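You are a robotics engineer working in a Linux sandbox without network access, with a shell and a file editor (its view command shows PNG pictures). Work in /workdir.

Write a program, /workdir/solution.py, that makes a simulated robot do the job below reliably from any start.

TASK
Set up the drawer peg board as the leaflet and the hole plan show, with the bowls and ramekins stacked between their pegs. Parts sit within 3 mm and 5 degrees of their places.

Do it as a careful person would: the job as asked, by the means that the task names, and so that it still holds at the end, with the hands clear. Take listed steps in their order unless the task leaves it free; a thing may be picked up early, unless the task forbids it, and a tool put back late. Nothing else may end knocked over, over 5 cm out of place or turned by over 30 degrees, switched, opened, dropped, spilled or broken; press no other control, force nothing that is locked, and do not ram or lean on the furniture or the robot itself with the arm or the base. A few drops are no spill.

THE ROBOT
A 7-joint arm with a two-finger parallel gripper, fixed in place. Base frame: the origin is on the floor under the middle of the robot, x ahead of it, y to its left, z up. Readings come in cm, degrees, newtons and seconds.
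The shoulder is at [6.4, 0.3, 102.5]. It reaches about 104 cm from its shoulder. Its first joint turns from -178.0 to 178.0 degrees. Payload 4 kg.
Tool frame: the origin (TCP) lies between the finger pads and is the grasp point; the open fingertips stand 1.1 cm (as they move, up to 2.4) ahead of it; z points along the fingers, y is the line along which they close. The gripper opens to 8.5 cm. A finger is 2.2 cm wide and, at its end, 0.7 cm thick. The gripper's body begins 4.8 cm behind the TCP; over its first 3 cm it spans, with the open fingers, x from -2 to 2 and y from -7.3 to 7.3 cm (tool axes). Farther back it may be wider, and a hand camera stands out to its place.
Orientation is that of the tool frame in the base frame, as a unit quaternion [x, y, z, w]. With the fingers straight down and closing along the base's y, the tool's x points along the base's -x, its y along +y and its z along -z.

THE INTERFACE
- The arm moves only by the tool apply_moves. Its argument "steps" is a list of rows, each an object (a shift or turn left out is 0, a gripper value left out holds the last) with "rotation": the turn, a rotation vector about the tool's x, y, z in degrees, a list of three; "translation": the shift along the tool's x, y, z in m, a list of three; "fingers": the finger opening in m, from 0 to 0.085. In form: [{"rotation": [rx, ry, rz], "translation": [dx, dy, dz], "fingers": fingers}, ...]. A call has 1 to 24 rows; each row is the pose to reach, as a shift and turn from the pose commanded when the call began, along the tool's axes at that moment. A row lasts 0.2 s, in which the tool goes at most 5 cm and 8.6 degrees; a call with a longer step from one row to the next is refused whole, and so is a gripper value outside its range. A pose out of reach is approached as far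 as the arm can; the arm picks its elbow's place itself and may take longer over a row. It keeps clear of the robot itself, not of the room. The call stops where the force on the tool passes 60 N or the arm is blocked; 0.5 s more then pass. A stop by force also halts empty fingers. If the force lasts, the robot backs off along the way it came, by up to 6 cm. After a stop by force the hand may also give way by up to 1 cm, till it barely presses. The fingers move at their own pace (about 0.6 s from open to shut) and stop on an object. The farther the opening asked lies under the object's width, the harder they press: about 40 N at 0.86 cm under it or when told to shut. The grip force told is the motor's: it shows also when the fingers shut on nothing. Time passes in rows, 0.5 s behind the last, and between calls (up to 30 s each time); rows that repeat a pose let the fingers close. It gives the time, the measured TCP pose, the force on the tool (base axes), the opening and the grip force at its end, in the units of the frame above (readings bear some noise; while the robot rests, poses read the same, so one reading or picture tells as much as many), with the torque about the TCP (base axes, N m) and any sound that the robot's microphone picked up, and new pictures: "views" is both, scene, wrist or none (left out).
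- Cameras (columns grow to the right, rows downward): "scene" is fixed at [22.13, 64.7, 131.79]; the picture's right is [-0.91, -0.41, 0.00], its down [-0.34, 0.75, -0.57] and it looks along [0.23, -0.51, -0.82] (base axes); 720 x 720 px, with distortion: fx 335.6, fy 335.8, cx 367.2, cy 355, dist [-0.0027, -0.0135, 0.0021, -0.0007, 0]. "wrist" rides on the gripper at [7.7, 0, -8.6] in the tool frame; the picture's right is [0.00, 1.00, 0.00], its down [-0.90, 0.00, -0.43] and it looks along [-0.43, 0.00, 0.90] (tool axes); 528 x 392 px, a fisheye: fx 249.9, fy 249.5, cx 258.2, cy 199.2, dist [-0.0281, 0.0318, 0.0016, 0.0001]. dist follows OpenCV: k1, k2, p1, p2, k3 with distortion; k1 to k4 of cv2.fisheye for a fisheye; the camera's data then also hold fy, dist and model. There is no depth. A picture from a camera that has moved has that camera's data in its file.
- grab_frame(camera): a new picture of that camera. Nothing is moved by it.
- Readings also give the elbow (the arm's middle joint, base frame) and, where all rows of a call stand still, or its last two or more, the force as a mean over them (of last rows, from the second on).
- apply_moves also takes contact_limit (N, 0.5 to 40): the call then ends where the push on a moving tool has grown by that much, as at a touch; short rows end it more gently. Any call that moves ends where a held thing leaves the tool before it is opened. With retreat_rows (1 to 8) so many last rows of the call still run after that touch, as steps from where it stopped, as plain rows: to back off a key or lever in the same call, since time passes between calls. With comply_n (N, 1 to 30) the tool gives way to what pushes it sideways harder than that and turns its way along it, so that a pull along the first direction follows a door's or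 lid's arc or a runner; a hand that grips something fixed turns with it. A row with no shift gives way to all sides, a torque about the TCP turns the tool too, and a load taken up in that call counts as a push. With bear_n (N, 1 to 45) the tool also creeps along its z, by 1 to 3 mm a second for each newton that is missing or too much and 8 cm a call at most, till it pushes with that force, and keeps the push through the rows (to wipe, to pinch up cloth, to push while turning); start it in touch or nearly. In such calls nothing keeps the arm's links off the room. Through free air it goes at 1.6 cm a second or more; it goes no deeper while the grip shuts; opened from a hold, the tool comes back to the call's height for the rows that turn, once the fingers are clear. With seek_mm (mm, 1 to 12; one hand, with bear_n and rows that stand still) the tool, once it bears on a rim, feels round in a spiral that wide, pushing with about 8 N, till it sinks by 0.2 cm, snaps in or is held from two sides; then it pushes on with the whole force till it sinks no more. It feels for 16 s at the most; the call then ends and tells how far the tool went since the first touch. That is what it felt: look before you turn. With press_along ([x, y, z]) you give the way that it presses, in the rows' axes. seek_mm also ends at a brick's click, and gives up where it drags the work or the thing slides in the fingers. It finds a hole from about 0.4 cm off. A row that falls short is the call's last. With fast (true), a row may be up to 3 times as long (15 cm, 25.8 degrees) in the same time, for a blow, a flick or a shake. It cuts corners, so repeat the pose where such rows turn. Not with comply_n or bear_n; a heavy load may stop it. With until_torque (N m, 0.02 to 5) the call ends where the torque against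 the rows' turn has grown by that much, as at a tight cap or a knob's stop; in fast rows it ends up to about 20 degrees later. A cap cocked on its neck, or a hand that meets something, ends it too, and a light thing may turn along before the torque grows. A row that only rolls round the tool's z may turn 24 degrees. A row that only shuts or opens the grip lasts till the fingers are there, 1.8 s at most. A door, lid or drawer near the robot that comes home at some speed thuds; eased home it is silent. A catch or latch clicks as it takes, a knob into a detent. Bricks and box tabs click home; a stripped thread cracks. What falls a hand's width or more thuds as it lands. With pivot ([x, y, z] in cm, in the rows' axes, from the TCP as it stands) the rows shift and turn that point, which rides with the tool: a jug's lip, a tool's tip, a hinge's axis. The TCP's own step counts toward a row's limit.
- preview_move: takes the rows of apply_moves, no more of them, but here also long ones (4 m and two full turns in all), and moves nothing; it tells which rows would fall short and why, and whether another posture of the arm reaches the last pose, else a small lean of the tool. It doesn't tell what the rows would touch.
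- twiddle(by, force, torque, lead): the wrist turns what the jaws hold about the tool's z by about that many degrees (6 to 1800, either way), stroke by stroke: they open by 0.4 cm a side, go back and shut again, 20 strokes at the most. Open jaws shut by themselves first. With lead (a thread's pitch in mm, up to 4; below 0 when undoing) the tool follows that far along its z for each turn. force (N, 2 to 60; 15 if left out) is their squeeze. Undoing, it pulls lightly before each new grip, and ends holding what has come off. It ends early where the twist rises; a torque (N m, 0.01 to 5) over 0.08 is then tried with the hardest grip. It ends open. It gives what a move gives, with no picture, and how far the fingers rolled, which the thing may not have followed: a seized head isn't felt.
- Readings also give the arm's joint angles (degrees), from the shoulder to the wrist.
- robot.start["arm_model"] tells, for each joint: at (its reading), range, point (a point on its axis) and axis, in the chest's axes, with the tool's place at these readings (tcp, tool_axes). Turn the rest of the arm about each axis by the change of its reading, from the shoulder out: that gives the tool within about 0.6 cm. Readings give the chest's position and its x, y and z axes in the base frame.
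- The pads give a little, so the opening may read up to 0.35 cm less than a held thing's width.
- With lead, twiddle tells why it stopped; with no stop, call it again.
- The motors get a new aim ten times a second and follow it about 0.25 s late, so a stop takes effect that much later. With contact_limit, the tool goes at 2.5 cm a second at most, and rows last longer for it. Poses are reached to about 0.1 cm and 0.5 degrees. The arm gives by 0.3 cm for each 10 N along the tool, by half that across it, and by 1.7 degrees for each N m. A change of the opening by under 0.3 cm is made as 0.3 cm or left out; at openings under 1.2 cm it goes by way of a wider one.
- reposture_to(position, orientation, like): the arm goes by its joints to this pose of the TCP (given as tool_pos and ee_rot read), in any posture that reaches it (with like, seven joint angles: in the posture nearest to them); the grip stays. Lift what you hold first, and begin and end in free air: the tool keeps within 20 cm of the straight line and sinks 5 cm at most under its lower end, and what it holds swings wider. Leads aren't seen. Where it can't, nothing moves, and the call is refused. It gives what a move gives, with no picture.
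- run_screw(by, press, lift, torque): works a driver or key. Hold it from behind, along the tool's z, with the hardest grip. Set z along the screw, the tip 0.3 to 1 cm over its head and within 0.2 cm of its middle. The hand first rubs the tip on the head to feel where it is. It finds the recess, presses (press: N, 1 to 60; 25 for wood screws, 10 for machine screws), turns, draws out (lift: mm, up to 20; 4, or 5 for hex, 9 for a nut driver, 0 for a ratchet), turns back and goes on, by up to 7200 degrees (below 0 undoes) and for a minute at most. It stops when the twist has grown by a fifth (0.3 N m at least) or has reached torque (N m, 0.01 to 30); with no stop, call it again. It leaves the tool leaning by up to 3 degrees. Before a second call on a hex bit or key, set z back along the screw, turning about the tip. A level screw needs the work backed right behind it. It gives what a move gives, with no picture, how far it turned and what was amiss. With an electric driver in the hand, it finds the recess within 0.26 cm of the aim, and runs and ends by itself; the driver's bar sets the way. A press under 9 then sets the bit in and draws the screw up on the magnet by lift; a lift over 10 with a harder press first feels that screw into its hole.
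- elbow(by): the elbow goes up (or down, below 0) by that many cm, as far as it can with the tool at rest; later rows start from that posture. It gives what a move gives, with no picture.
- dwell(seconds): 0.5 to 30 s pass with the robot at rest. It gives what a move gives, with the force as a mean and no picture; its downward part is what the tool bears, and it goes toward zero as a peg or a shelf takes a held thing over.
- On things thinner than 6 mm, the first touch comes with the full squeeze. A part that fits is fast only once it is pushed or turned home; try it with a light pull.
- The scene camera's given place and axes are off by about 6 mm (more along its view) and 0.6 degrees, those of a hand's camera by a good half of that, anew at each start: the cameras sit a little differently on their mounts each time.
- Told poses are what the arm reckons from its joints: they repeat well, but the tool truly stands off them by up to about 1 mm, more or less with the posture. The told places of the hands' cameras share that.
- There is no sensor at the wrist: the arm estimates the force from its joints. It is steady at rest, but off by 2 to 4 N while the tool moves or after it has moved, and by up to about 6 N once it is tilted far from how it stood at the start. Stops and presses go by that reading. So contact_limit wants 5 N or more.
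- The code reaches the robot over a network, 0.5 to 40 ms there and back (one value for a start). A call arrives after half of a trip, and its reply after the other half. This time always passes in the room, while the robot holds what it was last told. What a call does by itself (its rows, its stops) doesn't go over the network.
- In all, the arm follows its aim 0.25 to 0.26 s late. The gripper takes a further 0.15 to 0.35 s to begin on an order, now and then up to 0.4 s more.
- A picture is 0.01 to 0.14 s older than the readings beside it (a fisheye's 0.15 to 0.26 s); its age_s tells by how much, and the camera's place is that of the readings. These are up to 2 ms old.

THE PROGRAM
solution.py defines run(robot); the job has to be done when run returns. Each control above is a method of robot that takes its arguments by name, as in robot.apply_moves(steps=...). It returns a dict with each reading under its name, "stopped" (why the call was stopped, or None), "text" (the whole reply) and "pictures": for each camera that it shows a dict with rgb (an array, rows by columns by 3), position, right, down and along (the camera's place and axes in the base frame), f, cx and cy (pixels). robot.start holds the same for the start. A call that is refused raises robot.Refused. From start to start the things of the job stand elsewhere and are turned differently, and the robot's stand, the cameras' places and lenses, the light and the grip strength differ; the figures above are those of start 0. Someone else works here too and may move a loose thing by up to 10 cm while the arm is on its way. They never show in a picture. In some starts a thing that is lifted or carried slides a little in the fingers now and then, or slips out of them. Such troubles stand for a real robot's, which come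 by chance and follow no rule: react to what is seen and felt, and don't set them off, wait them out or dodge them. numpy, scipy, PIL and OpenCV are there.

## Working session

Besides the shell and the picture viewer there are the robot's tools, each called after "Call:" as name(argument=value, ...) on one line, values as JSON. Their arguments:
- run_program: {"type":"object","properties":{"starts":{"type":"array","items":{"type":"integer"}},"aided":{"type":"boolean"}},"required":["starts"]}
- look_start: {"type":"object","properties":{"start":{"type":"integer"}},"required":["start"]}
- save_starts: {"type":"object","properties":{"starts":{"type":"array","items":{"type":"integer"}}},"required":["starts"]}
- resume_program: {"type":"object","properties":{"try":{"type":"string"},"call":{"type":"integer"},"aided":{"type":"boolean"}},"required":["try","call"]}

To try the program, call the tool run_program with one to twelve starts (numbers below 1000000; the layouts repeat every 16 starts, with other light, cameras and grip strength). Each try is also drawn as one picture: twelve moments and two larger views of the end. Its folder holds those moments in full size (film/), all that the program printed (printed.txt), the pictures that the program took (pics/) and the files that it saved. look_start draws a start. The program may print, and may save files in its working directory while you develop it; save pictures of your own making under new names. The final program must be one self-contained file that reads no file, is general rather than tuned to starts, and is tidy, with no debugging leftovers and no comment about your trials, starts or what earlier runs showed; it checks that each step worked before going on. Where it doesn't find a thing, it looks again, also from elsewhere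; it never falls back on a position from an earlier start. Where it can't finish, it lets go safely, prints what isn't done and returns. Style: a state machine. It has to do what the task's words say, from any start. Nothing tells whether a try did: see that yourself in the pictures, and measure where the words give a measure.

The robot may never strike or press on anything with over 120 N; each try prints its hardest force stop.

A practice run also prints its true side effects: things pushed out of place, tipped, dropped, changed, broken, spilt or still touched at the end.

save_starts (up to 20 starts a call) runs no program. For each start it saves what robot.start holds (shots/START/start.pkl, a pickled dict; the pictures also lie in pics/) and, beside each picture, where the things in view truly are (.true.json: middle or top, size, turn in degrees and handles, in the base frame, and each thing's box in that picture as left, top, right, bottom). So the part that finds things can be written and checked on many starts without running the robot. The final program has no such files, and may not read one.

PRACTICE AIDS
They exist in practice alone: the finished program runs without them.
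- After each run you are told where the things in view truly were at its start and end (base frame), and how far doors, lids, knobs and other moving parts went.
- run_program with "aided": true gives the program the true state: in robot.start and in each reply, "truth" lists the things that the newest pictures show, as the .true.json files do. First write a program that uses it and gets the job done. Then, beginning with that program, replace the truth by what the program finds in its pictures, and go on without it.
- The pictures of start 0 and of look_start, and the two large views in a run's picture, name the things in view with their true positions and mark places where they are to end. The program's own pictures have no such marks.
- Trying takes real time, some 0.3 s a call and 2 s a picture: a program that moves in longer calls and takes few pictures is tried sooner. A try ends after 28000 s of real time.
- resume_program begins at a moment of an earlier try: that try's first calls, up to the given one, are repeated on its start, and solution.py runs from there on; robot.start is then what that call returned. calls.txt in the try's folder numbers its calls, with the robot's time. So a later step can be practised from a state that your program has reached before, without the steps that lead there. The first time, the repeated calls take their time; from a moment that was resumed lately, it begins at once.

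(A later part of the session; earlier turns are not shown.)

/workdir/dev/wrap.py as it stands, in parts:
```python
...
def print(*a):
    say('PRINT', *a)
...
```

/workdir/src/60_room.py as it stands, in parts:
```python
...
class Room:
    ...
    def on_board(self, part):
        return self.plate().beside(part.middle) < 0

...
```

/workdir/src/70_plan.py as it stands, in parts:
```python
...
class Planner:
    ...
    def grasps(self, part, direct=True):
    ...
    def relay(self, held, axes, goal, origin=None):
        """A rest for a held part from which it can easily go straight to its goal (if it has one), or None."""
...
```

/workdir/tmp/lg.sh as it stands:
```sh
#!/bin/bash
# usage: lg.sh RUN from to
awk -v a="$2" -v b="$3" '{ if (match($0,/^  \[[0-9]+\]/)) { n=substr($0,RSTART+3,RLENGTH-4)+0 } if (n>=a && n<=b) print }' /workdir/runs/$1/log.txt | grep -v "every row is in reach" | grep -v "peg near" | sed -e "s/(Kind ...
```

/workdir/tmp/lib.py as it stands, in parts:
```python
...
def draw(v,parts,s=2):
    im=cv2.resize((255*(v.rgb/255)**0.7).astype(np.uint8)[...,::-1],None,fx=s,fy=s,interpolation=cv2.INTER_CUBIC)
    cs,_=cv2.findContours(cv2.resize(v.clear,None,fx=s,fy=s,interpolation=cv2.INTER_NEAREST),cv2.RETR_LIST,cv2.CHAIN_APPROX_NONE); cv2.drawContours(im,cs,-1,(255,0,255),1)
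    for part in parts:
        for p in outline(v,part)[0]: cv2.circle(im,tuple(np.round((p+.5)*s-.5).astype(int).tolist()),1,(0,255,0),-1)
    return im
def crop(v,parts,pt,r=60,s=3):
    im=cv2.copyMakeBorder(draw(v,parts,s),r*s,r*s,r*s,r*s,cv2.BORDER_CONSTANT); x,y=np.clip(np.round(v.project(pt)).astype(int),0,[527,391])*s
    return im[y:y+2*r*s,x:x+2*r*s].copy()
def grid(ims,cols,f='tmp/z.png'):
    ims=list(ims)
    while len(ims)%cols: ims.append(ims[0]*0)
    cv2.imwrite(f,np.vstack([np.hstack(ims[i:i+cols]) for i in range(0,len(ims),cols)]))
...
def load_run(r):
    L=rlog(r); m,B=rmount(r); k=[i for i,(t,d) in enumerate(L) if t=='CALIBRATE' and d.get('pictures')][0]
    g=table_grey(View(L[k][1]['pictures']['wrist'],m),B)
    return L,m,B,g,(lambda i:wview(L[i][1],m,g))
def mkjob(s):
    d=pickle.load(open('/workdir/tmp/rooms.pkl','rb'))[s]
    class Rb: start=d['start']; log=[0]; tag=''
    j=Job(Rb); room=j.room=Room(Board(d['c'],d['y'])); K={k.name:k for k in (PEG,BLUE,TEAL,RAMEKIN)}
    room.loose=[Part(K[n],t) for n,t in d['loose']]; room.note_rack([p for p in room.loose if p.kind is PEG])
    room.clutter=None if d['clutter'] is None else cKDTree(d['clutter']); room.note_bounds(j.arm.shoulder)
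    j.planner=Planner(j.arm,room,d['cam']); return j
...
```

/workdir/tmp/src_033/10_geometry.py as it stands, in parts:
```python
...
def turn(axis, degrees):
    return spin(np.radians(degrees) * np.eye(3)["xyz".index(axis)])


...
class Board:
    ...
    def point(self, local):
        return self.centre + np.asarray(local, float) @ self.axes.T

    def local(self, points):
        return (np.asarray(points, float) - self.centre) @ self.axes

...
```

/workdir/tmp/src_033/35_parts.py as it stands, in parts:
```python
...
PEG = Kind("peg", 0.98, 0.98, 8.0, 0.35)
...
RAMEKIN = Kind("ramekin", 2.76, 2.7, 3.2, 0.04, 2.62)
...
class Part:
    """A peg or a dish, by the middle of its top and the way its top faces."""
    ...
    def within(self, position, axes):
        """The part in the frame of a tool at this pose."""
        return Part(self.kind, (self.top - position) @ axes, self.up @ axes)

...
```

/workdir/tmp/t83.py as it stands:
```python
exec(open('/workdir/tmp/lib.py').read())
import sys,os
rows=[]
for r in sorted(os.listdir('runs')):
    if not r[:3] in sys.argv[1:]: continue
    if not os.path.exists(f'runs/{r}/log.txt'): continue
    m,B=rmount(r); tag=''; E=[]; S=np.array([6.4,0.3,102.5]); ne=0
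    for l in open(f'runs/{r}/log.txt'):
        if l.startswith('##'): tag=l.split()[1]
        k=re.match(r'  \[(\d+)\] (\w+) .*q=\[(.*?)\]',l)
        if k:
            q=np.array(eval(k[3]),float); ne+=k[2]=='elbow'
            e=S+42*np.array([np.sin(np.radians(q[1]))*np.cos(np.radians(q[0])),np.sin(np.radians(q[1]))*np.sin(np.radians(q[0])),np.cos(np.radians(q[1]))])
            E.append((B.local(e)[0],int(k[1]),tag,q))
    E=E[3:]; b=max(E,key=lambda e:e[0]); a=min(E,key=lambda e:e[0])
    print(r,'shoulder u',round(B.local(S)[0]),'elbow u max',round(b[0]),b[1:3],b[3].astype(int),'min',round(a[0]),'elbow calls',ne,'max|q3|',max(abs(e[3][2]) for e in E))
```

```bash
cd /workdir; grep -v "^  \[\|^     \|^##\|^   board\|   bar \|peg near\|insert from\|set down\|found\|ends" runs/035_start12/log.txt | cut -c1-150 | head -90; python3 tmp/t83.py 035 | cut -c1-150
```

```text
cal [-0.3  -0.1   0.15] [ 0.25 -0.23  0.  ] 0.16
MOUNT [-0.00530109492178747, -0.0018256958256191724, 0.0025832836241813017, 0.2504060517857816, -0.22651043983012928, 0.002672024295296496] [51.883943
survey: seated 0 stacked [0, 0, 0] loose PPPPPPPPPPPPBBTTTRRR
   halted: DROPPED
survey: seated 0 stacked [0, 0, 0] loose PPPPPPPPPPBBTTTRRRp
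   TRUE peg [-20.7 -20.9   3.5] tilt 16
   TRUE peg [-19.6 -12.2  -0.5] tilt 90
   relay to [ 5.  -0.   2.5]
   load [-0.01  0.02 -0.09] [[0.88]] top [51.77  5.98 90.73] lean 0.73 ['truth-mine [-0.09  0.04 -0.03] tilt 1']
   examined [-20.15 -12.18  -0.52] 90 3 0.89 ['truth-mine [-0.01 -0.02 -0.03] tilt 90']
   relay to [-10.    -3.     0.98]
   load [-0.05  0.02 -0.  ] [-0.    0.    0.12] [[1.   1.   0.89]] top [46.77 24.23 88.29] lean 89.91 ['truth-mine [-0.04  0.09 -0.08] tilt 90']
   examined [-10.25  -2.78   0.98] 90 38 0.98 ['truth-mine [ 0.04  0.   -0.03] tilt 90']
   load [-0.01  0.04 -0.02] [ 0.1   0.   -0.08] [[0.64 1.   0.83]] top [44.24 27.15 95.37] lean 0.3 ['truth-mine [-0.05 -0.07 -0.07] tilt 1']
   probed -0.04
   load [-0.08 -0.01 -0.1 ] [-0.27 -0.    0.22] [[0.91 1.   1.  ]] top [44.23 27.12 87.77] lean 0.56 ['truth-mine [ 0.03 -0.12 -0.07] tilt 1']
   in at peck 0 pitch 40
   relay to [-10.     2.     0.98]
   load [ 0.05 -0.01  0.05] [ 0.14  0.   -0.12] [[1. 1. 1.]] top [51.87 24.21 88.34] lean 90.25 ['truth-mine [-0.    0.01 -0.16] tilt 90']
   examined [-10.04   2.2    0.98] 90 36 1.0 ['truth-mine [ 0.02  0.02 -0.02] tilt 90']
   load [-0.05  0.02 -0.07] [-0.4   0.    0.28] [[1.   1.   0.83]] top [52.24 26.98 95.46] lean 0.78 ['truth-mine [ 0.    0.02 -0.06] tilt 1']
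   probed -0.07
   load [-0.06  0.   -0.08] [ 0.07 -0.   -0.05] [[1. 1. 1.]] top [52.28 26.95 87.77] lean 0.08 ['truth-mine [-0.07  0.05 -0.07] tilt 0']
   in at peck 0 pitch 35
   relay to [-10.     2.     0.98]
   load [ 0.04 -0.02  0.06] [ 0.1  -0.   -0.07] [[1. 1. 1.]] top [51.97 24.14 88.3 ] lean 90.07 ['truth-mine [-0.   -0.01 -0.  ] tilt 90']
   examined [-9.57  1.51  0.98] 90 35 1.0 ['truth-mine [0.01 0.03 0.03] tilt 90']
   load [0.22 0.11 0.31] [ 1.09  0.   -0.77] [[0.41 0.37 0.73]] top [43.99 15.05 94.94] lean 1.13 ['truth-mine [ 0.04 -0.04  0.36] tilt 1']
   probed 0.36
   load [-0.1   0.03 -0.14] [-0.59 -0.    0.42] [[1.   0.74 0.6 ]] top [43.98 15.13 87.85] lean 0.73 ['truth-mine [-0.02  0.11 -0.05] tilt 2']
   in at peck 0 pitch 35
   relay to [-10.     2.     0.98]
   load [ 0.04 -0.13  0.05] [-0.52 -0.    0.37] [[1. 1. 1.]] top [52.   24.24 88.35] lean 90.04 ['truth-mine [0.03 0.02 0.05] tilt 90']
   examined [-10.01   2.07   0.98] 90 35 1.0 ['truth-mine [-0.07  0.02 -0.01] tilt 90']
   load [-0.05 -0.01 -0.07] [-0.47 -0.    0.33] [[0.73 1.   1.  ]] top [51.93 14.89 95.36] lean 1.02 ['truth-mine [-0.01 -0.   -0.06] tilt 1']
   probed -0.09
   load [-0.07 -0.02 -0.1 ] [-0.2   0.    0.15] [[0.77 1.   0.83]] top [52.01 15.01 87.82] lean 0.62 ['truth-mine [-0.06 -0.01 -0.12] tilt 1']
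   in at peck 0 pitch 35
   relay to [-10.     2.     0.98]
   load [0.03 0.02 0.04] [ 0.16 -0.   -0.11] [[1. 1. 1.]] top [51.95 24.14 88.36] lean 90.25 ['truth-mine [ 0.02 -0.02 -0.08] tilt 89']
   relay to [ 5.  -2.   2.5]
   load [-0.01 -0.02 -0.09] [[1.]] top [49.72  5.98 90.72] lean 0.75 ['truth-mine [-0.04 -0.   -0.12] tilt 1']
   relay to [ 5.  -2.   2.5]
   load [0.01 0.01 0.04] [[1.]] top [49.77  5.97 90.81] lean 0.26 ['truth-mine [-0.08  0.03 -0.11] tilt 0']
   relay to [ 5.  -2.   2.5]
   load [-0.   -0.   -0.01] [[1.]] top [49.77  5.95 90.77] lean 0.36 ['truth-mine [ 0.02 -0.06 -0.07] tilt 0']
   relay to [ 5.  -2.   2.5]
   load [-0.   -0.01 -0.03] [[0.93]] top [49.78  5.93 90.79] lean 0.75 ['truth-mine [-0.11 -0.04 -0.09] tilt 1']
   relay to [ 5.  -2.   2.5]
   load [-0.   -0.   -0.01] [[0.93]] top [49.84  5.97 90.79] lean 0.51 ['truth-mine [-0.06  0.02  0.01] tilt 1']
   relay to [ 5.  -2.   2.5]
   load [-0.02 -0.03 -0.14] [[1.]] top [49.84  6.01 90.72] lean 0.98 ['truth-mine [-0.06  0.06 -0.02] tilt 1']
   relay to [ 5.  -2.   2.5]
   load [-0.   -0.   -0.02] [[0.98]] top [49.71  5.99 90.8 ] lean 0.47 ['truth-mine [-0.02 -0.01 -0.1 ] tilt 0']
   relay to [ 5.  -2.   2.5]
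   load [-0.01 -0.02 -0.09] [[1.]] top [49.75  5.96 90.74] lean 0.77 ['truth-mine [ 0.03  0.02 -0.04] tilt 1']
   relay to [ 5.  -2.   2.5]
   load [-0. -0. -0.] [[1.]] top [49.77  6.05 90.83] lean 0.34 ['truth-mine [ 0.02 -0.06 -0.03] tilt 1']
   relay to [ 5.  -2.   2.5]
   load [-0.02 -0.03 -0.13] [[1.]] top [49.79  5.97 90.69] lean 0.82 ['truth-mine [-0.01  0.    0.01] tilt 1']
   relay to [ 5.  -2.   2.5]
   load [-0.   -0.01 -0.03] [[1.]] top [49.73  5.98 90.81] lean 0.2 ['truth-mine [-0.04 -0.09 -0.01] tilt 0']
   relay to [ 5.  -2.   2.5]
   load [-0.01 -0.01 -0.04] [[1.]] top [49.78  5.95 90.77] lean 0.54 ['truth-mine [ 0.   -0.07 -0.07] tilt 1']
PRINT Not done: peg in C5, peg in C7, peg in E5, peg in E7, peg in A8, peg in B7, peg in B9, peg in C8, blue bowl 1, blue bowl 2, teal bowl 1, teal bo
035_start12 shoulder u 12 elbow u max 20 (55, 'SURVEY') [-50  16 -16 120   7  15  -1] min -24 elbow calls 10 max|q3| 55.0
035_start2 shoulder u -8 elbow u max 25 (600, 'CARRY') [-16  63 -61  79   1  63  62] min -32 elbow calls 19 max|q3| 61.0
035_start7 shoulder u 11 elbow u max 29 (291, 'SET_DOWN') [ 18  80 -35  45 -18  74 112] min -25 elbow calls 11 max|q3| 56.0
```

```bash
cd /workdir && grep -B7 "halted: stopped in row" runs/035_start2/log.txt | cut -c1-170; grep -B7 "halted: stopped in row" runs/035_start7/log.txt | cut -c1-170; tmp/lg.sh 035_start7 385 402 200
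```

```text
  [85] apply_ n=4 t=173.1 p=[56.6, 42.56, 78.23] F=[1.1, 1.4, 0.0] op=2.0 q=[34, 64, -16, 51, 16, 67, 133]   
  [86] apply_ n=5 t=174.6 p=[56.56, 42.54, 89.99] F=[2.1, -0.1, -1.7] op=2.0 q=[35, 57, -15, 42, 13, 82, 136]   
## CARRY ('peg', 'A1')
   relay to [-5.   -0.    0.98]
  [87] preview_move {'stopped': None, 'text': 'would fall short: row 3, 4 (row 3: joint 6, 7 at its end (1 is at the shoulder); short by 1.5 cm and 54.0 degrees; another 
  [88] preview_move {'stopped': None, 'text': 'every row is in reach', 'every row is in reach': ''}
  [89] apply_ n=24 t=181.6 p=[40.12, 25.93, 105.59] F=[0.5, 0.4, -0.4] op=0.0 q=[47, 16, 13, 85, -4, 79, 8]  stopped in row 24: the held thing left the tool; the commande
   halted: stopped in row 24: the held thing left the tool; the commanded pose is now the measured one
--
  [308] apply_ n=5 t=550.4 p=[43.59, 35.04, 81.5] F=[-0.6, -0.9, 1.7] op=3.44 q=[78, 59, 13, 86, 44, 66, -138] PIC  
   found [ 0.01 -0.    0.  ] (array([0.95, 0.91, 1.  , 1.  ]), array([43.22, 35.31, 76.48]), ['truth-mine [0.04 0.09 0.02] tilt 90'])
## GRASP ('peg', 'C4')
  [309] apply_ n=8 t=552.7 p=[43.63, 35.07, 78.0] F=[-0.5, -0.6, 0.8] op=3.44 q=[78, 63, 14, 85, 44, 64, -141]   
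  [310] apply_ n=2 t=554.3 p=[43.63, 35.07, 78.0] F=[-0.6, -0.5, 0.8] op=1.96 q=[78, 63, 14, 85, 44, 64, -141]   
  [311] apply_ n=4 t=555.6 p=[43.51, 35.05, 79.49] F=[-1.5, -0.6, 0.8] op=1.96 q=[78, 61, 14, 85, 44, 65, -140]   
  [312] apply_ n=5 t=556.9 p=[43.51, 35.02, 89.76] F=[-0.6, 0.0, 1.0] op=0.0 q=[78, 50, 13, 85, 44, 73, -132]  stopped in row 5: the held thing left the tool; the command
   halted: stopped in row 5: the held thing left the tool; the commanded pose is now the measured one
--
  [455] apply_ n=19 t=788.0 p=[49.32, 31.23, 83.55] F=[2.6, 0.0, -1.4] op=2.0 q=[21, 64, -8, 50, -14, 94, -38]   
  [456] apply_ n=8 t=790.2 p=[49.39, 31.27, 83.07] F=[1.2, -0.3, 6.3] op=2.0 q=[21, 64, -8, 50, -14, 94, -38]   
   insert from [0.04 0.03 0.42] to [ 0.03  0.06 -0.92] False
   in at peck 0 pitch 35
## RELEASE ('peg', 'C5')
  [457] apply_ n=5 t=791.7 p=[49.35, 31.23, 85.15] F=[1.6, 0.0, -1.5] op=2.0 q=[21, 63, -8, 50, -14, 96, -38]   
  [458] apply_ n=5 t=793.0 p=[49.34, 31.22, 94.86] F=[3.3, -0.5, -2.8] op=0.0 q=[21, 57, -9, 42, -16, 107, -43]  stopped in row 5: the held thing left the tool; the comma
   halted: stopped in row 5: the held thing left the tool; the commanded pose is now the measured one
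  [346] apply_ n=2 t=613.1 p=[47.93, 50.74, 77.96] F=[-1.6, 1.3, -2.4] op=1.99 q=[21, 79, -24, 44, -29, 77, 117]   
  [347] apply_ n=4 t=614.4 p=[47.92, 50.76, 79.55] F=[-2.2, 0.1, -4.1] op=1.99 q=[21, 78, -25, 44, -29, 77, 116]   
  [348] apply_ n=5 t=615.9 p=[47.86, 50.77, 89.83] F=[0.1, 0.8, -4.1] op=1.99 q=[21, 69, -24, 44, -31, 83, 110]   
## CARRY ('peg', 'A4')
  [349] preview_move {'stopped': None, 'text': 'every row is in reach', 'every row is in reach': ''}
  [350] apply_ n=11 t=618.8 p=[44.23, 50.42, 93.31] F=[-1.4, 0.6, -2.6] op=0.76 q=[30, 60, -10, 47, -34, 88, 45]   ['heard: thud']
  [351] apply_ n=11 t=619.2 p=[44.21, 50.33, 93.29] F=[-1.4, 1.5, -2.2] op=0.0 q=[30, 60, -11, 47, -34, 88, 45]  stopped in row 1: the held thing left the tool; the comma
   halted: stopped in row 1: the held thing left the tool; the commanded pose is now the measured one
  [386] n=8 t=681.5 p=[30.36, 58.92, 92.05] F=[-0.4, 0.6, -0.2] op=8.52 q=[65, 40, -4, 74, 3, 51, -2] PIC  
   bar [ -6.39 -17.01  -0.71] 0.93 [ -6.59 -16.99  -0.49] 85 [0.86 0.89 0.82 0.88 0.41]
survey: seated 1 stacked [0, 0, 0] loose PPPPPPPPPPBBTTTRRRp
     peg [ -8.77 -21.7    7.8 ] 0 [1.   0.79]
     peg [ -4.56 -21.46   7.82] 0 [1.   0.89]
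     peg [-25.53 -22.64   7.9 ] 0 [1.   0.83 0.8  0.53 0.39]
     peg [-21.34 -22.39   7.89] 0 [0.94 1.   0.94 0.43]
     peg [  8.07 -20.73   7.85] 0 [1.   0.86 0.73 0.56]
     peg [  3.86 -20.97   7.84] 0 [0.97 0.98 0.73]
     peg [ 16.47 -20.28   7.83] 0 [0.98 0.89 0.77 0.93]
     peg [ -0.36 -21.22   7.83] 0 [0.95 0.88 0.72]
     peg [-29.74 -22.87   7.91] 0 [0.94 0.91 0.89 0.73 0.67]
     peg [ 12.26 -20.5    7.85] 0 [0.91 0.73 0.71]
     blue bowl [-27.87  -9.77   3.5 ] 0 [1. 1. 1. 1.]
     blue bowl [-27.64   5.14   3.5 ] 0 [1. 1. 1. 1.]
     teal bowl [ 26.46 -18.86   2.29] 0 [1. 1. 1. 1.]
     teal bowl [39.08 -5.65  2.29] 0 [1. 1. 1. 1.]
     teal bowl [28.36  6.98  2.29] 0 [1.   1.   1.   0.96]
     ramekin [-39.67 -13.11   1.7 ] 0 [0.61 0.76 0.81 1.  ]
     ramekin [ 39.85 -16.65   1.7 ] 0 [0.96 0.88 1.   0.59]
     ramekin [-41.57   0.52   1.7 ] 0 [0.79 0.78 0.83 0.8 ]
     peg [-10.58 -16.94  -0.16] 85 [0.86 0.89 0.82 0.88 0.41]
   TRUE peg [ -7.  -17.1  -0.5] tilt 90
## CHOOSE ('peg', 'A4')
## EXAMINE ('peg', 'A4')
  [388] n=11 t=687.0 p=[20.69, 40.62, 86.69] F=[-0.7, -0.1, -0.7] op=8.52 q=[72, 21, 1, 125, 7, 15, -14] PIC  
  [390] n=8 t=689.2 p=[29.7, 36.18, 86.66] F=[-1.7, 1.0, -1.9] op=8.52 q=[45, 22, -12, 124, 4, 15, 6] PIC  
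   ends [np.float64(2.0706332136284225), np.float64(2.6001193821430206)] [array([0.91, 0.98, 0.98]), array([1.  , 1.  , 0.98])] [[0.08509726822376251, 0.09917230904102325], [0.33190834522247314, 0.268
   examined [ -6.58 -16.92  -0.52] 90 181 1.0 ['truth-mine [-0.11 -0.21  0.05] tilt 90']
## CHOOSE ('peg', 'A4')
## APPROACH ('peg', 'A4')
  [392] n=6 t=695.2 p=[28.97, 38.88, 86.84] F=[0.8, 0.8, 0.0] op=2.76 q=[82, 25, 20, 118, 9, 23, -33]   
  [393] n=3 t=697.1 p=[28.37, 41.18, 86.9] F=[-1.1, 0.9, -0.5] op=2.76 q=[96, 33, 32, 106, 5, 38, -54]   
  [394] n=5 t=698.6 p=[27.75, 43.5, 87.04] F=[0.4, -0.8, 0.1] op=2.76 q=[103, 43, 39, 94, 2, 52, -74]   
  [395] elbow n=0 t=699.9 p=[27.72, 43.5, 87.01] F=[0.7, 0.7, 0.0] op=2.76 q=[95, 40, 24, 94, 15, 53, -84]   ['out of reach, approached as far as the arm can: row 1']
  [396] n=3 t=701.0 p=[27.02, 45.85, 87.15] F=[0.7, -0.4, 1.2] op=2.76 q=[101, 50, 31, 81, 12, 67, -103]   
  [397] n=10 t=703.6 p=[26.37, 48.39, 87.2] F=[1.3, 0.2, 2.7] op=2.76 q=[100, 63, 37, 59, 6, 89, -121] PIC  
   found [-0.02 -0.03  0.  ] (array([0.98, 1.  , 0.67]), array([31.66, 42.98, 74.95]), ['truth-mine [-0.1  -0.19  0.05] tilt 90'])
  [398] n=16 t=707.8 p=[26.29, 48.44, 80.15] F=[-0.3, 0.4, 2.9] op=2.76 q=[100, 69, 35, 60, 4, 83, -124]   
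  [399] elbow n=0 t=709.0 p=[26.29, 48.45, 80.16] F=[0.4, 1.2, 1.9] op=2.76 q=[94, 66, 21, 60, 16, 84, -132]   ['out of reach, approached as far as the arm can: row 1']
  [400] n=5 t=710.5 p=[26.29, 48.44, 80.15] F=[0.4, 1.2, 1.9] op=2.76 q=[94, 66, 21, 60, 16, 84, -132] PIC  
   found None None
   moved peg None
  [401] n=6 t=712.9 p=[26.32, 48.47, 87.22] F=[-0.6, 0.6, 1.3] op=2.76 q=[94, 61, 22, 58, 17, 90, -128]   
   setback APPROACH 401
## SURVEY ('peg', 'A4')
```

```bash
cd /workdir && grep -n "def fit_fallen" -A22 src/48_survey.py src/40_find.py | cut -d- -f3- | cut -c1-170; cat > tmp/t86.py <<'EOF'
exec(open('/workdir/tmp/lib.py').read())
L,m,B,g,V=load_run('035_start7')
up=-turn('z',B.yaw+181)[:,0]; peg=Part(PEG,B.point([-6.58,-16.92,-0.52])+4*up,up)
ims=[draw(V(i),[peg],2)[100:700,228:828] for i in (397,400)]
del L,V
L,m,B,g,V=load_run('035_start12')
k=[i for i,(t,d) in enumerate(L) if t=='SURVEY' and d.get('pictures')]
print(k[:40])
ims+=[crop(V(i),[],B.point([-20,-19,3]),100,3) for i in (k[12],k[13])]
grid(ims,2)
EOF
python3 tmp/t86.py
```

```text
src/48_survey.py:92:def fit_fallen(views, part, room):
    """Fits a part that lies in any way. A peg that is nearly flat on the table or the board is taken to be so."""
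    part = fit_part(views, part, ANY_WAY)
    for ground in (room.table, room.board.centre[2]):
        if part.kind is PEG and abs(part.lean - 90) < 4 and abs(part.middle[2] - PEG.radius - ground) < 0.3:
            up = unit(part.up * [1, 1, 0])
            return fit_part(views, Part(PEG, [*part.middle[:2], ground + PEG.radius] + up * PEG.height / 2, up), (1, 1, 0, 0, 0, 5))
    return part


def take_stock(views, room):
    """Reads from the views which parts are in place, and where the others are."""
    board = room.board
    room.seated = {hole for hole in PEG_HOLES if peg_near(views, room.peg_at(hole))}
    room.loose = []
    for kind, (count, _) in STACKS.items():
        places = [room.dish_at(kind, level) for level in range(count)]
        dish = stack_top(views, places)
        room.stacked[kind] = 0 if dish is None else int(np.clip(round((dish.top[2] - places[0].top[2]) / kind.step), 0, count - 1)) + 1
        if dish is not None and flat_distance(dish.top, places[0].top) > 0.6:
            room.stacked[kind] -= 1
            room.loose.append(dish)
    centre = board.point([0, -5, 0])
[13, 15, 16, 18, 19, 21, 22, 24, 25, 27, 28, 30, 43, 45, 46, 48, 49, 51, 52, 54, 55, 57, 58, 60, 62, 64, 66, 68, 70, 72]
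```

View /workdir/tmp/z.png

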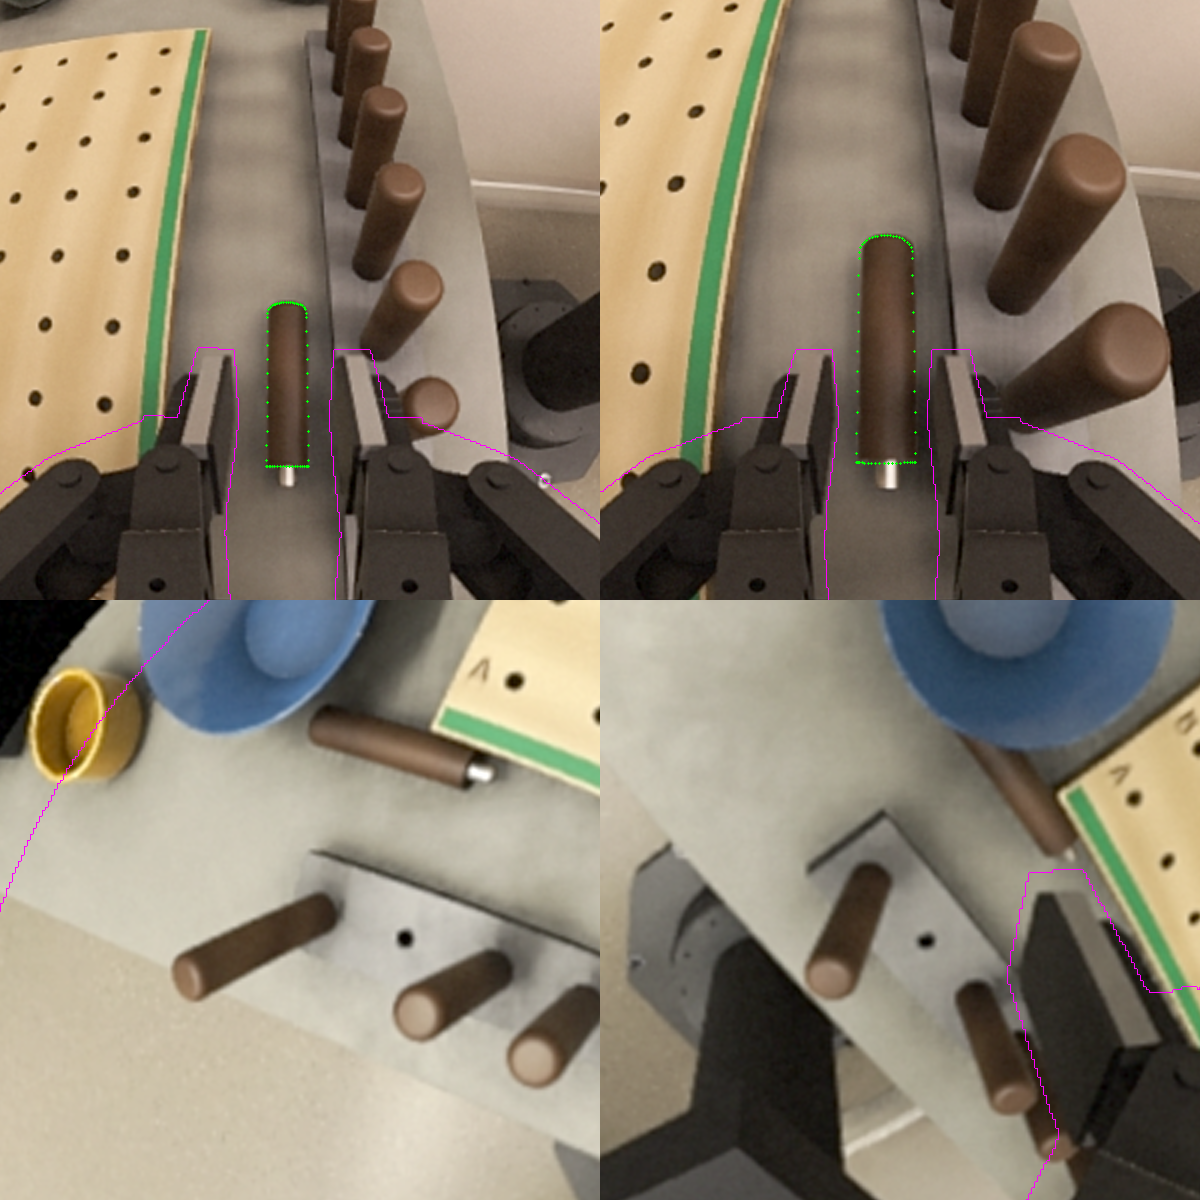

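```bash
cd /workdir && cat src/48_survey.py | sed -n 1,92p; sed -n 112,126p src/48_survey.py; cat src/40_find.py | sed -n 1,81p
```

```text
def best_views(views, part, count=4):
    """The views that show most of the part, from steeply above and near by."""
    def merit(view):
        sight = unit(view.place - part.top)[2]
        shown = view.at(view.clear, part.surface()[:30])[1].mean()
        return shown * sight ** 2 * (sight > 0.55)

    merits = np.array([merit(view) for view in views])
    return [views[k] for k in np.argsort(-merits)[:count] if merits[k] > 0.15]


def confirmed(part, least=0.55):
    """Whether the outline fitted in at least two views."""
    return (part.shares.mean(1) > least).sum() >= 2


def without(view, parts):
    """A copy of the view in which these parts count as out of sight."""
    view = copy(view)
    view.clear = view.clear.copy()
    hidden = np.zeros_like(view.clear)
    for part in parts:
        cv2.fillConvexPoly(hidden, cv2.convexHull(np.round(view.project(part.surface())).astype(np.int32)), 1)
    view.clear[cv2.dilate(hidden, np.ones((5, 5), np.uint8)) > 0] = 0
    return view


def peg_near(views, peg):
    """The peg that stands at about this place, or None. It is judged by its colour and by its top, which nothing hides."""
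    near = best_views(views, peg, 5)
    if not near:
        return None
    fitted = fit_part(near, peg, (0.3, 0.3, 0.1, 0, 0, 0))
    brown, _ = brown_map(views, fitted.top - np.arange(0.5, PEG.height)[:, None] * UP)
    dbg("   peg near", peg.top, fitted.top - peg.top, brown.mean(), fitted.shares[:, 1])  # dbg
    shown = np.sort(fitted.shares[:, 1])[-2:].mean() > 0.62 and brown.mean() > 0.8
    return fitted if shown and np.linalg.norm(fitted.top - peg.top) < 0.5 else None


def dish_near(views, dish, grounds=()):
    """The upright dish at about this place, or None. One that is close to one of the grounds stands on it."""
    views = best_views(views, dish)
    if len(views) < 2:
        return None
    dish = fit_part(views, dish, (1, 1, 1, 0, 0, 0))
    for ground in grounds:
        if abs(dish.foot[2] - ground) < 0.5:
            dish = fit_part(views, Part(dish.kind, [*dish.top[:2], ground + dish.kind.height]), LEVEL)
    return dish if confirmed(dish, 0.5) else None


def stack_top(views, places):
    """The highest dish near any of these places, which lie one above the other; or None."""
    for place in reversed(places):
        dish = dish_near(views, place)
        if dish and dish.top[2] > place.top[2] - 0.55 * place.kind.step:
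            return dish
    return None


def gather(guesses, confirm, known):
    """Those guessed parts that are none of the known ones, and that can be confirmed."""
    def is_new(part):
        return all(flat_distance(part.top, other.top) > 0.8 * (part.kind.radius + other.kind.radius) for other in known + found)

    found = []
    for guess in sorted(guesses, key=lambda part: -part.share):
        part = is_new(guess) and confirm(guess)
        if part and is_new(part):
            found.append(part)
    return found


def fallen_pegs(views, room):
    """Pegs that lie about, the likeliest first. What was brown before any peg had fallen does not count."""
    views = [without(view, room.parts()) for view in views]
    brown, shown = brown_map(views, room.raster)
    scores, angles = bars(np.maximum(brown - room.backdrop, 0.0), shown, 3)
    likely, found = peaks(scores, 13, 0.35), []
    for score, middle, angle in sorted(zip(scores[likely], room.raster[likely], angles[likely]), key=lambda bar: -bar[0])[:5]:
        near = best_views(views, Part(PEG, middle), 5)
        if near and all(peg.distance(middle) > 0.5 for _, peg in found):
            peg = settle_lying(near, middle, angle)
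            dbg("   bar", room.board.local(middle), score, room.board.local(peg.middle), round(peg.lean), peg.shares.mean(1))  # dbg
            if score > 0.58 or confirmed(peg):
                found.append((score - 0.25 * sum(peg.distance(spot) < 1.0 for spot in room.phantoms), peg))
    return [peg for _, peg in sorted(found, key=lambda entry: -entry[0])]


def fit_fallen(views, part, room):
            room.stacked[kind] -= 1
            room.loose.append(dish)
    centre = board.point([0, -5, 0])
    if len(room.seated) < len(PEG_HOLES):
        guesses = [peg for view in views for peg in standing_pegs(view, centre + 7.9 * UP, board.axes, (45, 27))
                   if peg.share > 0.75]
        room.loose += gather(guesses, lambda peg: peg_near(views, peg), room.parts())[:len(PEG_HOLES) - len(room.seated)]
    for kind, (count, _) in STACKS.items():
        if room.stacked[kind] < count:
            guesses = [dish for view in views for dish in upright_dishes(view, kind, centre + (kind.height - 1.2) * UP, board.axes, (54, 34))
                       if dish.share > 0.4]
            dishes = gather(guesses, lambda dish: dish_near(views, dish, (room.table, board.centre[2])),
                            [part for part in room.parts() if part.kind is not PEG])
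            room.loose += [dish for dish in dishes if -0.7 < dish.foot[2] - room.table < 5.0]


LEVEL, ANY_WAY = (1.0, 1.0, 0, 0, 0, 0), (1.0, 1.0, 1.0, 12, 12, 12)


def standing_pegs(view, centre, axes, half_size):
    """Upright pegs whose tops show within a level rectangle round `centre`."""
    points = plane_points(centre, axes, half_size, 3)
    brown = np.mean([view.at(view.mask[PEG.name] * view.clear, points - depth * UP)[0] for depth in range(8)], axis=0)
    likely = brown > 0.45
    score = np.zeros(brown.shape, np.float32)
    if likely.any():
        score[likely] = peg_clearness(view, points[likely], UP) * brown[likely] ** 0.5
    pegs = [fit_part([view], Part(PEG, top), LEVEL) for top in points[peaks(score, 13, 0.45)]]
    return [peg for peg in pegs if peg.share > 0.6]


def upright_dishes(view, kind, centre, axes, half_size):
    """Dishes whose rims show within a level rectangle round `centre`."""
    points = plane_points(centre, axes, np.add(half_size, kind.radius), 4)
    mask, seen = view.at(view.mask[kind.name], points)
    seen = seen.astype(np.float32)

    def mean_over(inner, outer):
        reach = np.hypot(*(np.indices((2 * int(4 * outer) + 3,) * 2) - int(4 * outer) - 1)) / 4
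        ring = ((reach >= inner) & (reach <= outer)).astype(np.float32)
        total, share = (cv2.filter2D(image, -1, ring / ring.sum(), borderType=cv2.BORDER_CONSTANT)
                        for image in (mask * seen, seen))
        return total / np.maximum(share, 0.55)

    score = mean_over(kind.radius - 0.8, kind.radius - 0.15) - mean_over(kind.radius + 0.25, kind.radius + 1.0)
    return [fit_part([view], Part(kind, top), LEVEL) for top in points[peaks(score, 15, 0.35)]]


def settle_lying(views, middle, direction):
    """The lying peg that best fits these views near this middle and heading; its ends may be swapped."""
    def best_of(middle, up, *steps):
        along, aside, lift, swing, slope = (a.ravel() for a in np.meshgrid(*(step * np.arange(-n, n + 1) for step, n in steps)))
        frame = np.column_stack([up, turn("z", heading(up))[:, 1], UP])
        middles = middle + np.column_stack([along, aside, lift]) @ frame.T
        ups = unit(np.column_stack([np.ones(len(swing)), swing, slope]) @ frame.T)
        marks = sum(peg_likeness(view, middles + ups * PEG.height / 2, ups) for view in views)
        return middles[marks.argmax()], ups[marks.argmax()]

    middle, up = best_of(middle, turn("z", direction)[:, 0], (0.5, 3), (0.35, 2), (0.5, 2), (0.08, 2), (0.14, 2))
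    middle, up = best_of(middle, up, (0.2, 2), (0.15, 1), (0.2, 1), (0.03, 1), (0.05, 1))
    return fit_part(views, Part(PEG, middle + up * PEG.height / 2, up), ANY_WAY)


def brown_map(views, points):
    """How brown these points look, on the whole, in the views that show them from above; and how well they show."""
    total = weight = 0.0
    for view in views:
        brown, seen = view.at(view.mask[PEG.name], points)
        seen = seen * ramp(unit(view.place - points)[..., 2], 0.45, 0.8)
        total, weight = total + brown * seen, weight + seen
    return total / np.maximum(weight, 0.1), ramp(weight, 0.5, 2.0)


def bars(image, shown, per_cm):
    """How well a bar of a lying peg's size stands out at each place of a map, and at what angle it does so best."""
    x, y = np.meshgrid(*[np.arange(-6 * per_cm, 6 * per_cm + 1) / per_cm] * 2)
    angles, scores = np.arange(0, 180, 6), []
    for angle in np.radians(angles):
        along, aside = np.abs(x * np.cos(angle) + y * np.sin(angle)), np.abs(y * np.cos(angle) - x * np.sin(angle))
        body = (along < 3.9) & (aside < 0.9)
        border = (along < 5.4) & (aside < 2.2) & ((along > 4.4) | (aside > 1.4))
        inside, outside = (cv2.filter2D(image * shown, -1, zone / zone.sum())
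                           / np.maximum(cv2.filter2D(shown, -1, zone / zone.sum()), 0.6) for zone in (body, border))
        scores.append(inside - outside)
    return np.max(scores, axis=0), angles[np.argmax(scores, axis=0)]


def pin_contrast(view, peg):
    """How much the place of the steel pin stands out from the ground on both sides of it. A dark hole does not count."""
    aside = unit(np.cross(peg.up, view.place - peg.foot))
    points = peg.foot - np.linspace(0.35, 0.8, 4)[:, None, None] * peg.up + np.linspace(-0.9, 0.9, 13)[:, None] * aside
    tone, seen = view.at(view.tone, points)
    contrast = np.minimum(*(np.abs(tone[:, 4:9] - tone[:, [side]]).mean((1, 2)) for side in (0, -1)))
    bright = ramp(tone[:, 4:9, 2].max(1) - tone[:, [0, -1], 2].min(1), -0.3, 0.0)
    return float((contrast * bright).mean()) if seen.all() else np.nan
```

```bash
cd /workdir && cat > tmp/t87.py <<'EOF'
exec(open('/workdir/tmp/lib.py').read())
for s in range(2,16):
    j=mkjob(s); room=j.room; B=room.board; out=''
    for part in [p for p in room.loose if p.kind is not PEG]:
        if part.kind is RAMEKIN: continue
        g=j.planner.grasps(part)
        if not g: out+=' nograsp'; continue
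        g=g[0]; room.loose.remove(part); held=part.within(g.position,g.axes)
        rests=list(j.planner.rests(part.kind,False))
        r=j.planner.relay(held,g.axes,None)
        out+=f" {part.kind.name[0]}{np.round(B.local(part.top)[:2]).astype(int)}->{r and np.round(B.local(r.top)[:2]).astype(int)}({sum(not room.on_board(x) for x in rests)})"
        room.loose.append(part)
    print(s,out)
EOF
python3 tmp/t87.py; tmp/lg.sh 035_start12 395 420 150 | grep -v "^     \|board"
```

```text
2  b[-29  -6]->[-5  0](4) b[-28   9]->[-5  0](2) t[25 -8]->[-5  0](5) t[37 -2]->[-5  0](1) t[28 10]->[-5  0](2)
3  b[-27 -12]->[5 0](2) b[-32   6]->[5 0](1) t[26  4]->[5 0](5) t[27 -7]->[5 0](4) t[39 12]->[5 0](3)
4  b[-27 -10]->[-5  0](7) b[-27   9]->[-5  0](3) t[ 27 -12]->[-5  0](7) t[41 -5]->[-5  0](4) t[29 10]->[-5  0](7)
5  b[-28  -7]->[-7  0](2) b[-29   7]->[-7  0](1) t[26 -6]->[-7  0](11) t[40  8]->[40  5](8) t[26 16]->[-7  0](4)
6  b[-27  -6]->[-5  0](6) b[-28   9]->[-5  0](3) t[26 -4]->[-5  0](9) t[26 10]->[-5  0](3) t[40 11]->[-5  0](4)
7  b[-28 -10]->[-6  0](3) b[-28   5]->[-6  0](3) t[ 26 -19]->[-6  0](6) t[39 -6]->[-6  0](5) t[28  7]->[-6  0](8)
8  b[-26  -8]->[7 0](2) b[-26   7]->[7 0](0) t[27 -8]->[7 0](7) t[41  0]->[7 0](3) t[27  9]->[7 0](4)
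9  b[-27  -8]->[-3  0](2) b[-27  10]->[-3  0](2) t[ 28 -10]->[-3  0](8) t[41  5]->[-3  0](1) t[28  7]->[-3  0](3)
10  b[-27 -11]->[-4  0](6) b[-30   9]->[-4  0](5) t[ 26 -11]->[-4  0](9) t[41 -3]->[-4  0](3) t[28  8]->[-4  0](5)
11  b[-28  -4]->[-3  0](5) b[-28  16]->[-3  0](3) t[ 26 -18]->[-3  0](4) t[26 -3]->[-3  0](7) t[39  3]->[-3  0](2)
12  b[-27  -8]->[-2  0](1) b[-27   5]->[-2  0](0) t[26 -6]->[-2  0](4) t[40  4]->[-2  0](3) t[25 11]->[-2  0](3)
13  b[-28  -7]->[-1  0](5) b[-27   8]->[-1  0](3) t[ 26 -10]->[-6  0](7) t[41  1]->[-6  0](4) t[30 11]->[-6  0](6)
14  b[-26  -7]->[-4  0](5) b[-26   8]->[-4  0](1) t[26 -6]->[-4  0](3) t[27  7]->[-4  0](1) t[38  3]->[-4  0](1)
15  b[-29 -12]->[5 0](5) b[-28   5]->[5 0](2) t[27 -7]->[5 0](5) t[38 -1]->[5 0](1) t[26  5]->[5 0](1)
  [396] n=3 t=752.3 p=[47.48, 11.18, 92.12] F=[-1.1, 0.7, -0.7] op=0.4 q=[36, 30, -2, 102, 36, 64, -38]   
  [397] n=3 t=753.4 p=[49.78, 11.29, 92.14] F=[-1.8, 1.2, -1.1] op=0.4 q=[34, 38, 2, 86, 27, 76, -43]   
  [398] n=9 t=755.7 p=[53.08, 11.48, 92.17] F=[-2.6, 0.9, 0.4] op=0.4 q=[28, 49, 8, 62, 14, 95, -55] PIC  
   load [-0.   -0.01 -0.03] [[0.93]] top [49.78  5.93 90.79] lean 0.75 ['truth-mine [-0.11 -0.04 -0.09] tilt 1']
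## SET_DOWN ('peg', 'C5')
  [399] n=2 t=756.7 p=[53.08, 11.48, 92.17] F=[-2.5, 0.8, 0.4] op=0.4 q=[28, 49, 8, 62, 14, 95, -55]   
  [400] n=18 t=760.9 p=[53.12, 11.61, 84.09] F=[-1.4, 0.6, 0.4] op=0.4 q=[28, 55, 8, 67, 13, 85, -58]   
  [401] n=11 t=763.6 p=[53.05, 11.6, 82.67] F=[-1.2, 0.8, 1.0] op=0.4 q=[28, 56, 7, 67, 13, 84, -58]   
  [402] n=5 t=765.1 p=[53.16, 11.55, 82.13] F=[-1.1, 1.0, 0.5] op=0.4 q=[28, 57, 7, 67, 12, 84, -58]   
  [403] n=4 t=766.4 p=[53.07, 11.54, 81.84] F=[-1.6, 1.2, 3.1] op=0.4 q=[28, 57, 7, 67, 12, 84, -58]   
   set down at [-0.   -0.02  0.11] False way [ 0.87 -0.49 -0.  ]
## RELEASE ('peg', 'C5')
  [404] n=2 t=767.7 p=[53.07, 11.53, 81.74] F=[-1.4, 1.2, 2.2] op=1.4 q=[28, 57, 7, 67, 12, 83, -59]   
  [405] n=5 t=769.2 p=[53.9, 12.96, 84.31] F=[-0.3, -0.1, 0.9] op=1.4 q=[29, 57, 8, 62, 12, 88, -58]   
  [406] n=5 t=770.8 p=[53.85, 12.93, 87.7] F=[-0.7, 0.5, 2.0] op=1.4 q=[29, 54, 8, 61, 12, 92, -57] PIC  
## CHOOSE ('peg', 'C5')
## APPROACH ('peg', 'C5')
  [408] n=3 t=772.6 p=[51.65, 12.87, 87.77] F=[-0.9, 1.5, 2.0] op=2.6 q=[33, 48, 4, 76, 21, 81, -51]   
  [409] n=3 t=773.7 p=[48.82, 12.61, 87.86] F=[-0.7, 1.2, 0.6] op=2.6 q=[36, 39, 1, 93, 30, 68, -45]   
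  [410] n=9 t=776.0 p=[44.75, 12.33, 87.95] F=[-1.3, -0.3, 1.9] op=2.6 q=[41, 28, -2, 116, 48, 48, -40] PIC  
   found [-0.07  0.03  0.  ] (array([1.]), array([49.7 ,  6.03, 80.53]), ['truth-mine [ 0.   -0.03 -0.03] tilt 0'])
## GRASP ('peg', 'C5')
  [411] n=8 t=778.2 p=[44.44, 12.68, 84.94] F=[-0.9, -0.8, 2.5] op=2.6 q=[42, 32, 0, 118, 50, 45, -45]   
  [412] n=9 t=780.6 p=[45.67, 11.09, 81.82] F=[-1.6, 0.9, 2.7] op=2.6 q=[41, 36, 3, 119, 55, 39, -49]   
  [413] n=2 t=781.9 p=[45.74, 11.03, 81.77] F=[-2.2, 0.7, 2.7] op=0.48 q=[41, 36, 3, 119, 55, 39, -49]   
  [414] n=4 t=783.2 p=[45.74, 11.03, 83.32] F=[-1.5, 0.5, -0.8] op=0.48 q=[40, 34, 2, 119, 53, 41, -46]   
  [415] n=5 t=784.7 p=[45.65, 11.06, 92.14] F=[-1.2, 0.5, -1.5] op=0.44 q=[37, 23, -2, 114, 44, 53, -32]   
## CARRY ('peg', 'C5')
   relay to [ 5.  -2.   2.5]
  [417] n=3 t=787.5 p=[47.48, 11.19, 92.12] F=[-1.6, 0.0, -0.7] op=0.44 q=[37, 30, 0, 102, 36, 63, -37]   
  [418] n=3 t=788.6 p=[49.79, 11.25, 92.07] F=[-2.5, 0.1, -0.6] op=0.44 q=[34, 38, 3, 86, 26, 75, -42]   
  [419] n=9 t=790.9 p=[53.15, 11.51, 92.14] F=[-1.7, 1.7, -0.5] op=0.44 q=[29, 50, 9, 62, 13, 95, -55] PIC  
   load [-0.   -0.   -0.01] [[0.93]] top [49.84  5.97 90.79] lean 0.51 ['truth-mine [-0.06  0.02  0.01] tilt 1']
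## SET_DOWN ('peg', 'C5')
  [420] n=2 t=791.9 p=[53.15, 11.52, 92.15] F=[-1.8, 1.4, -0.7] op=0.48 q=[29, 50, 9, 62, 13, 95, -55]   
```

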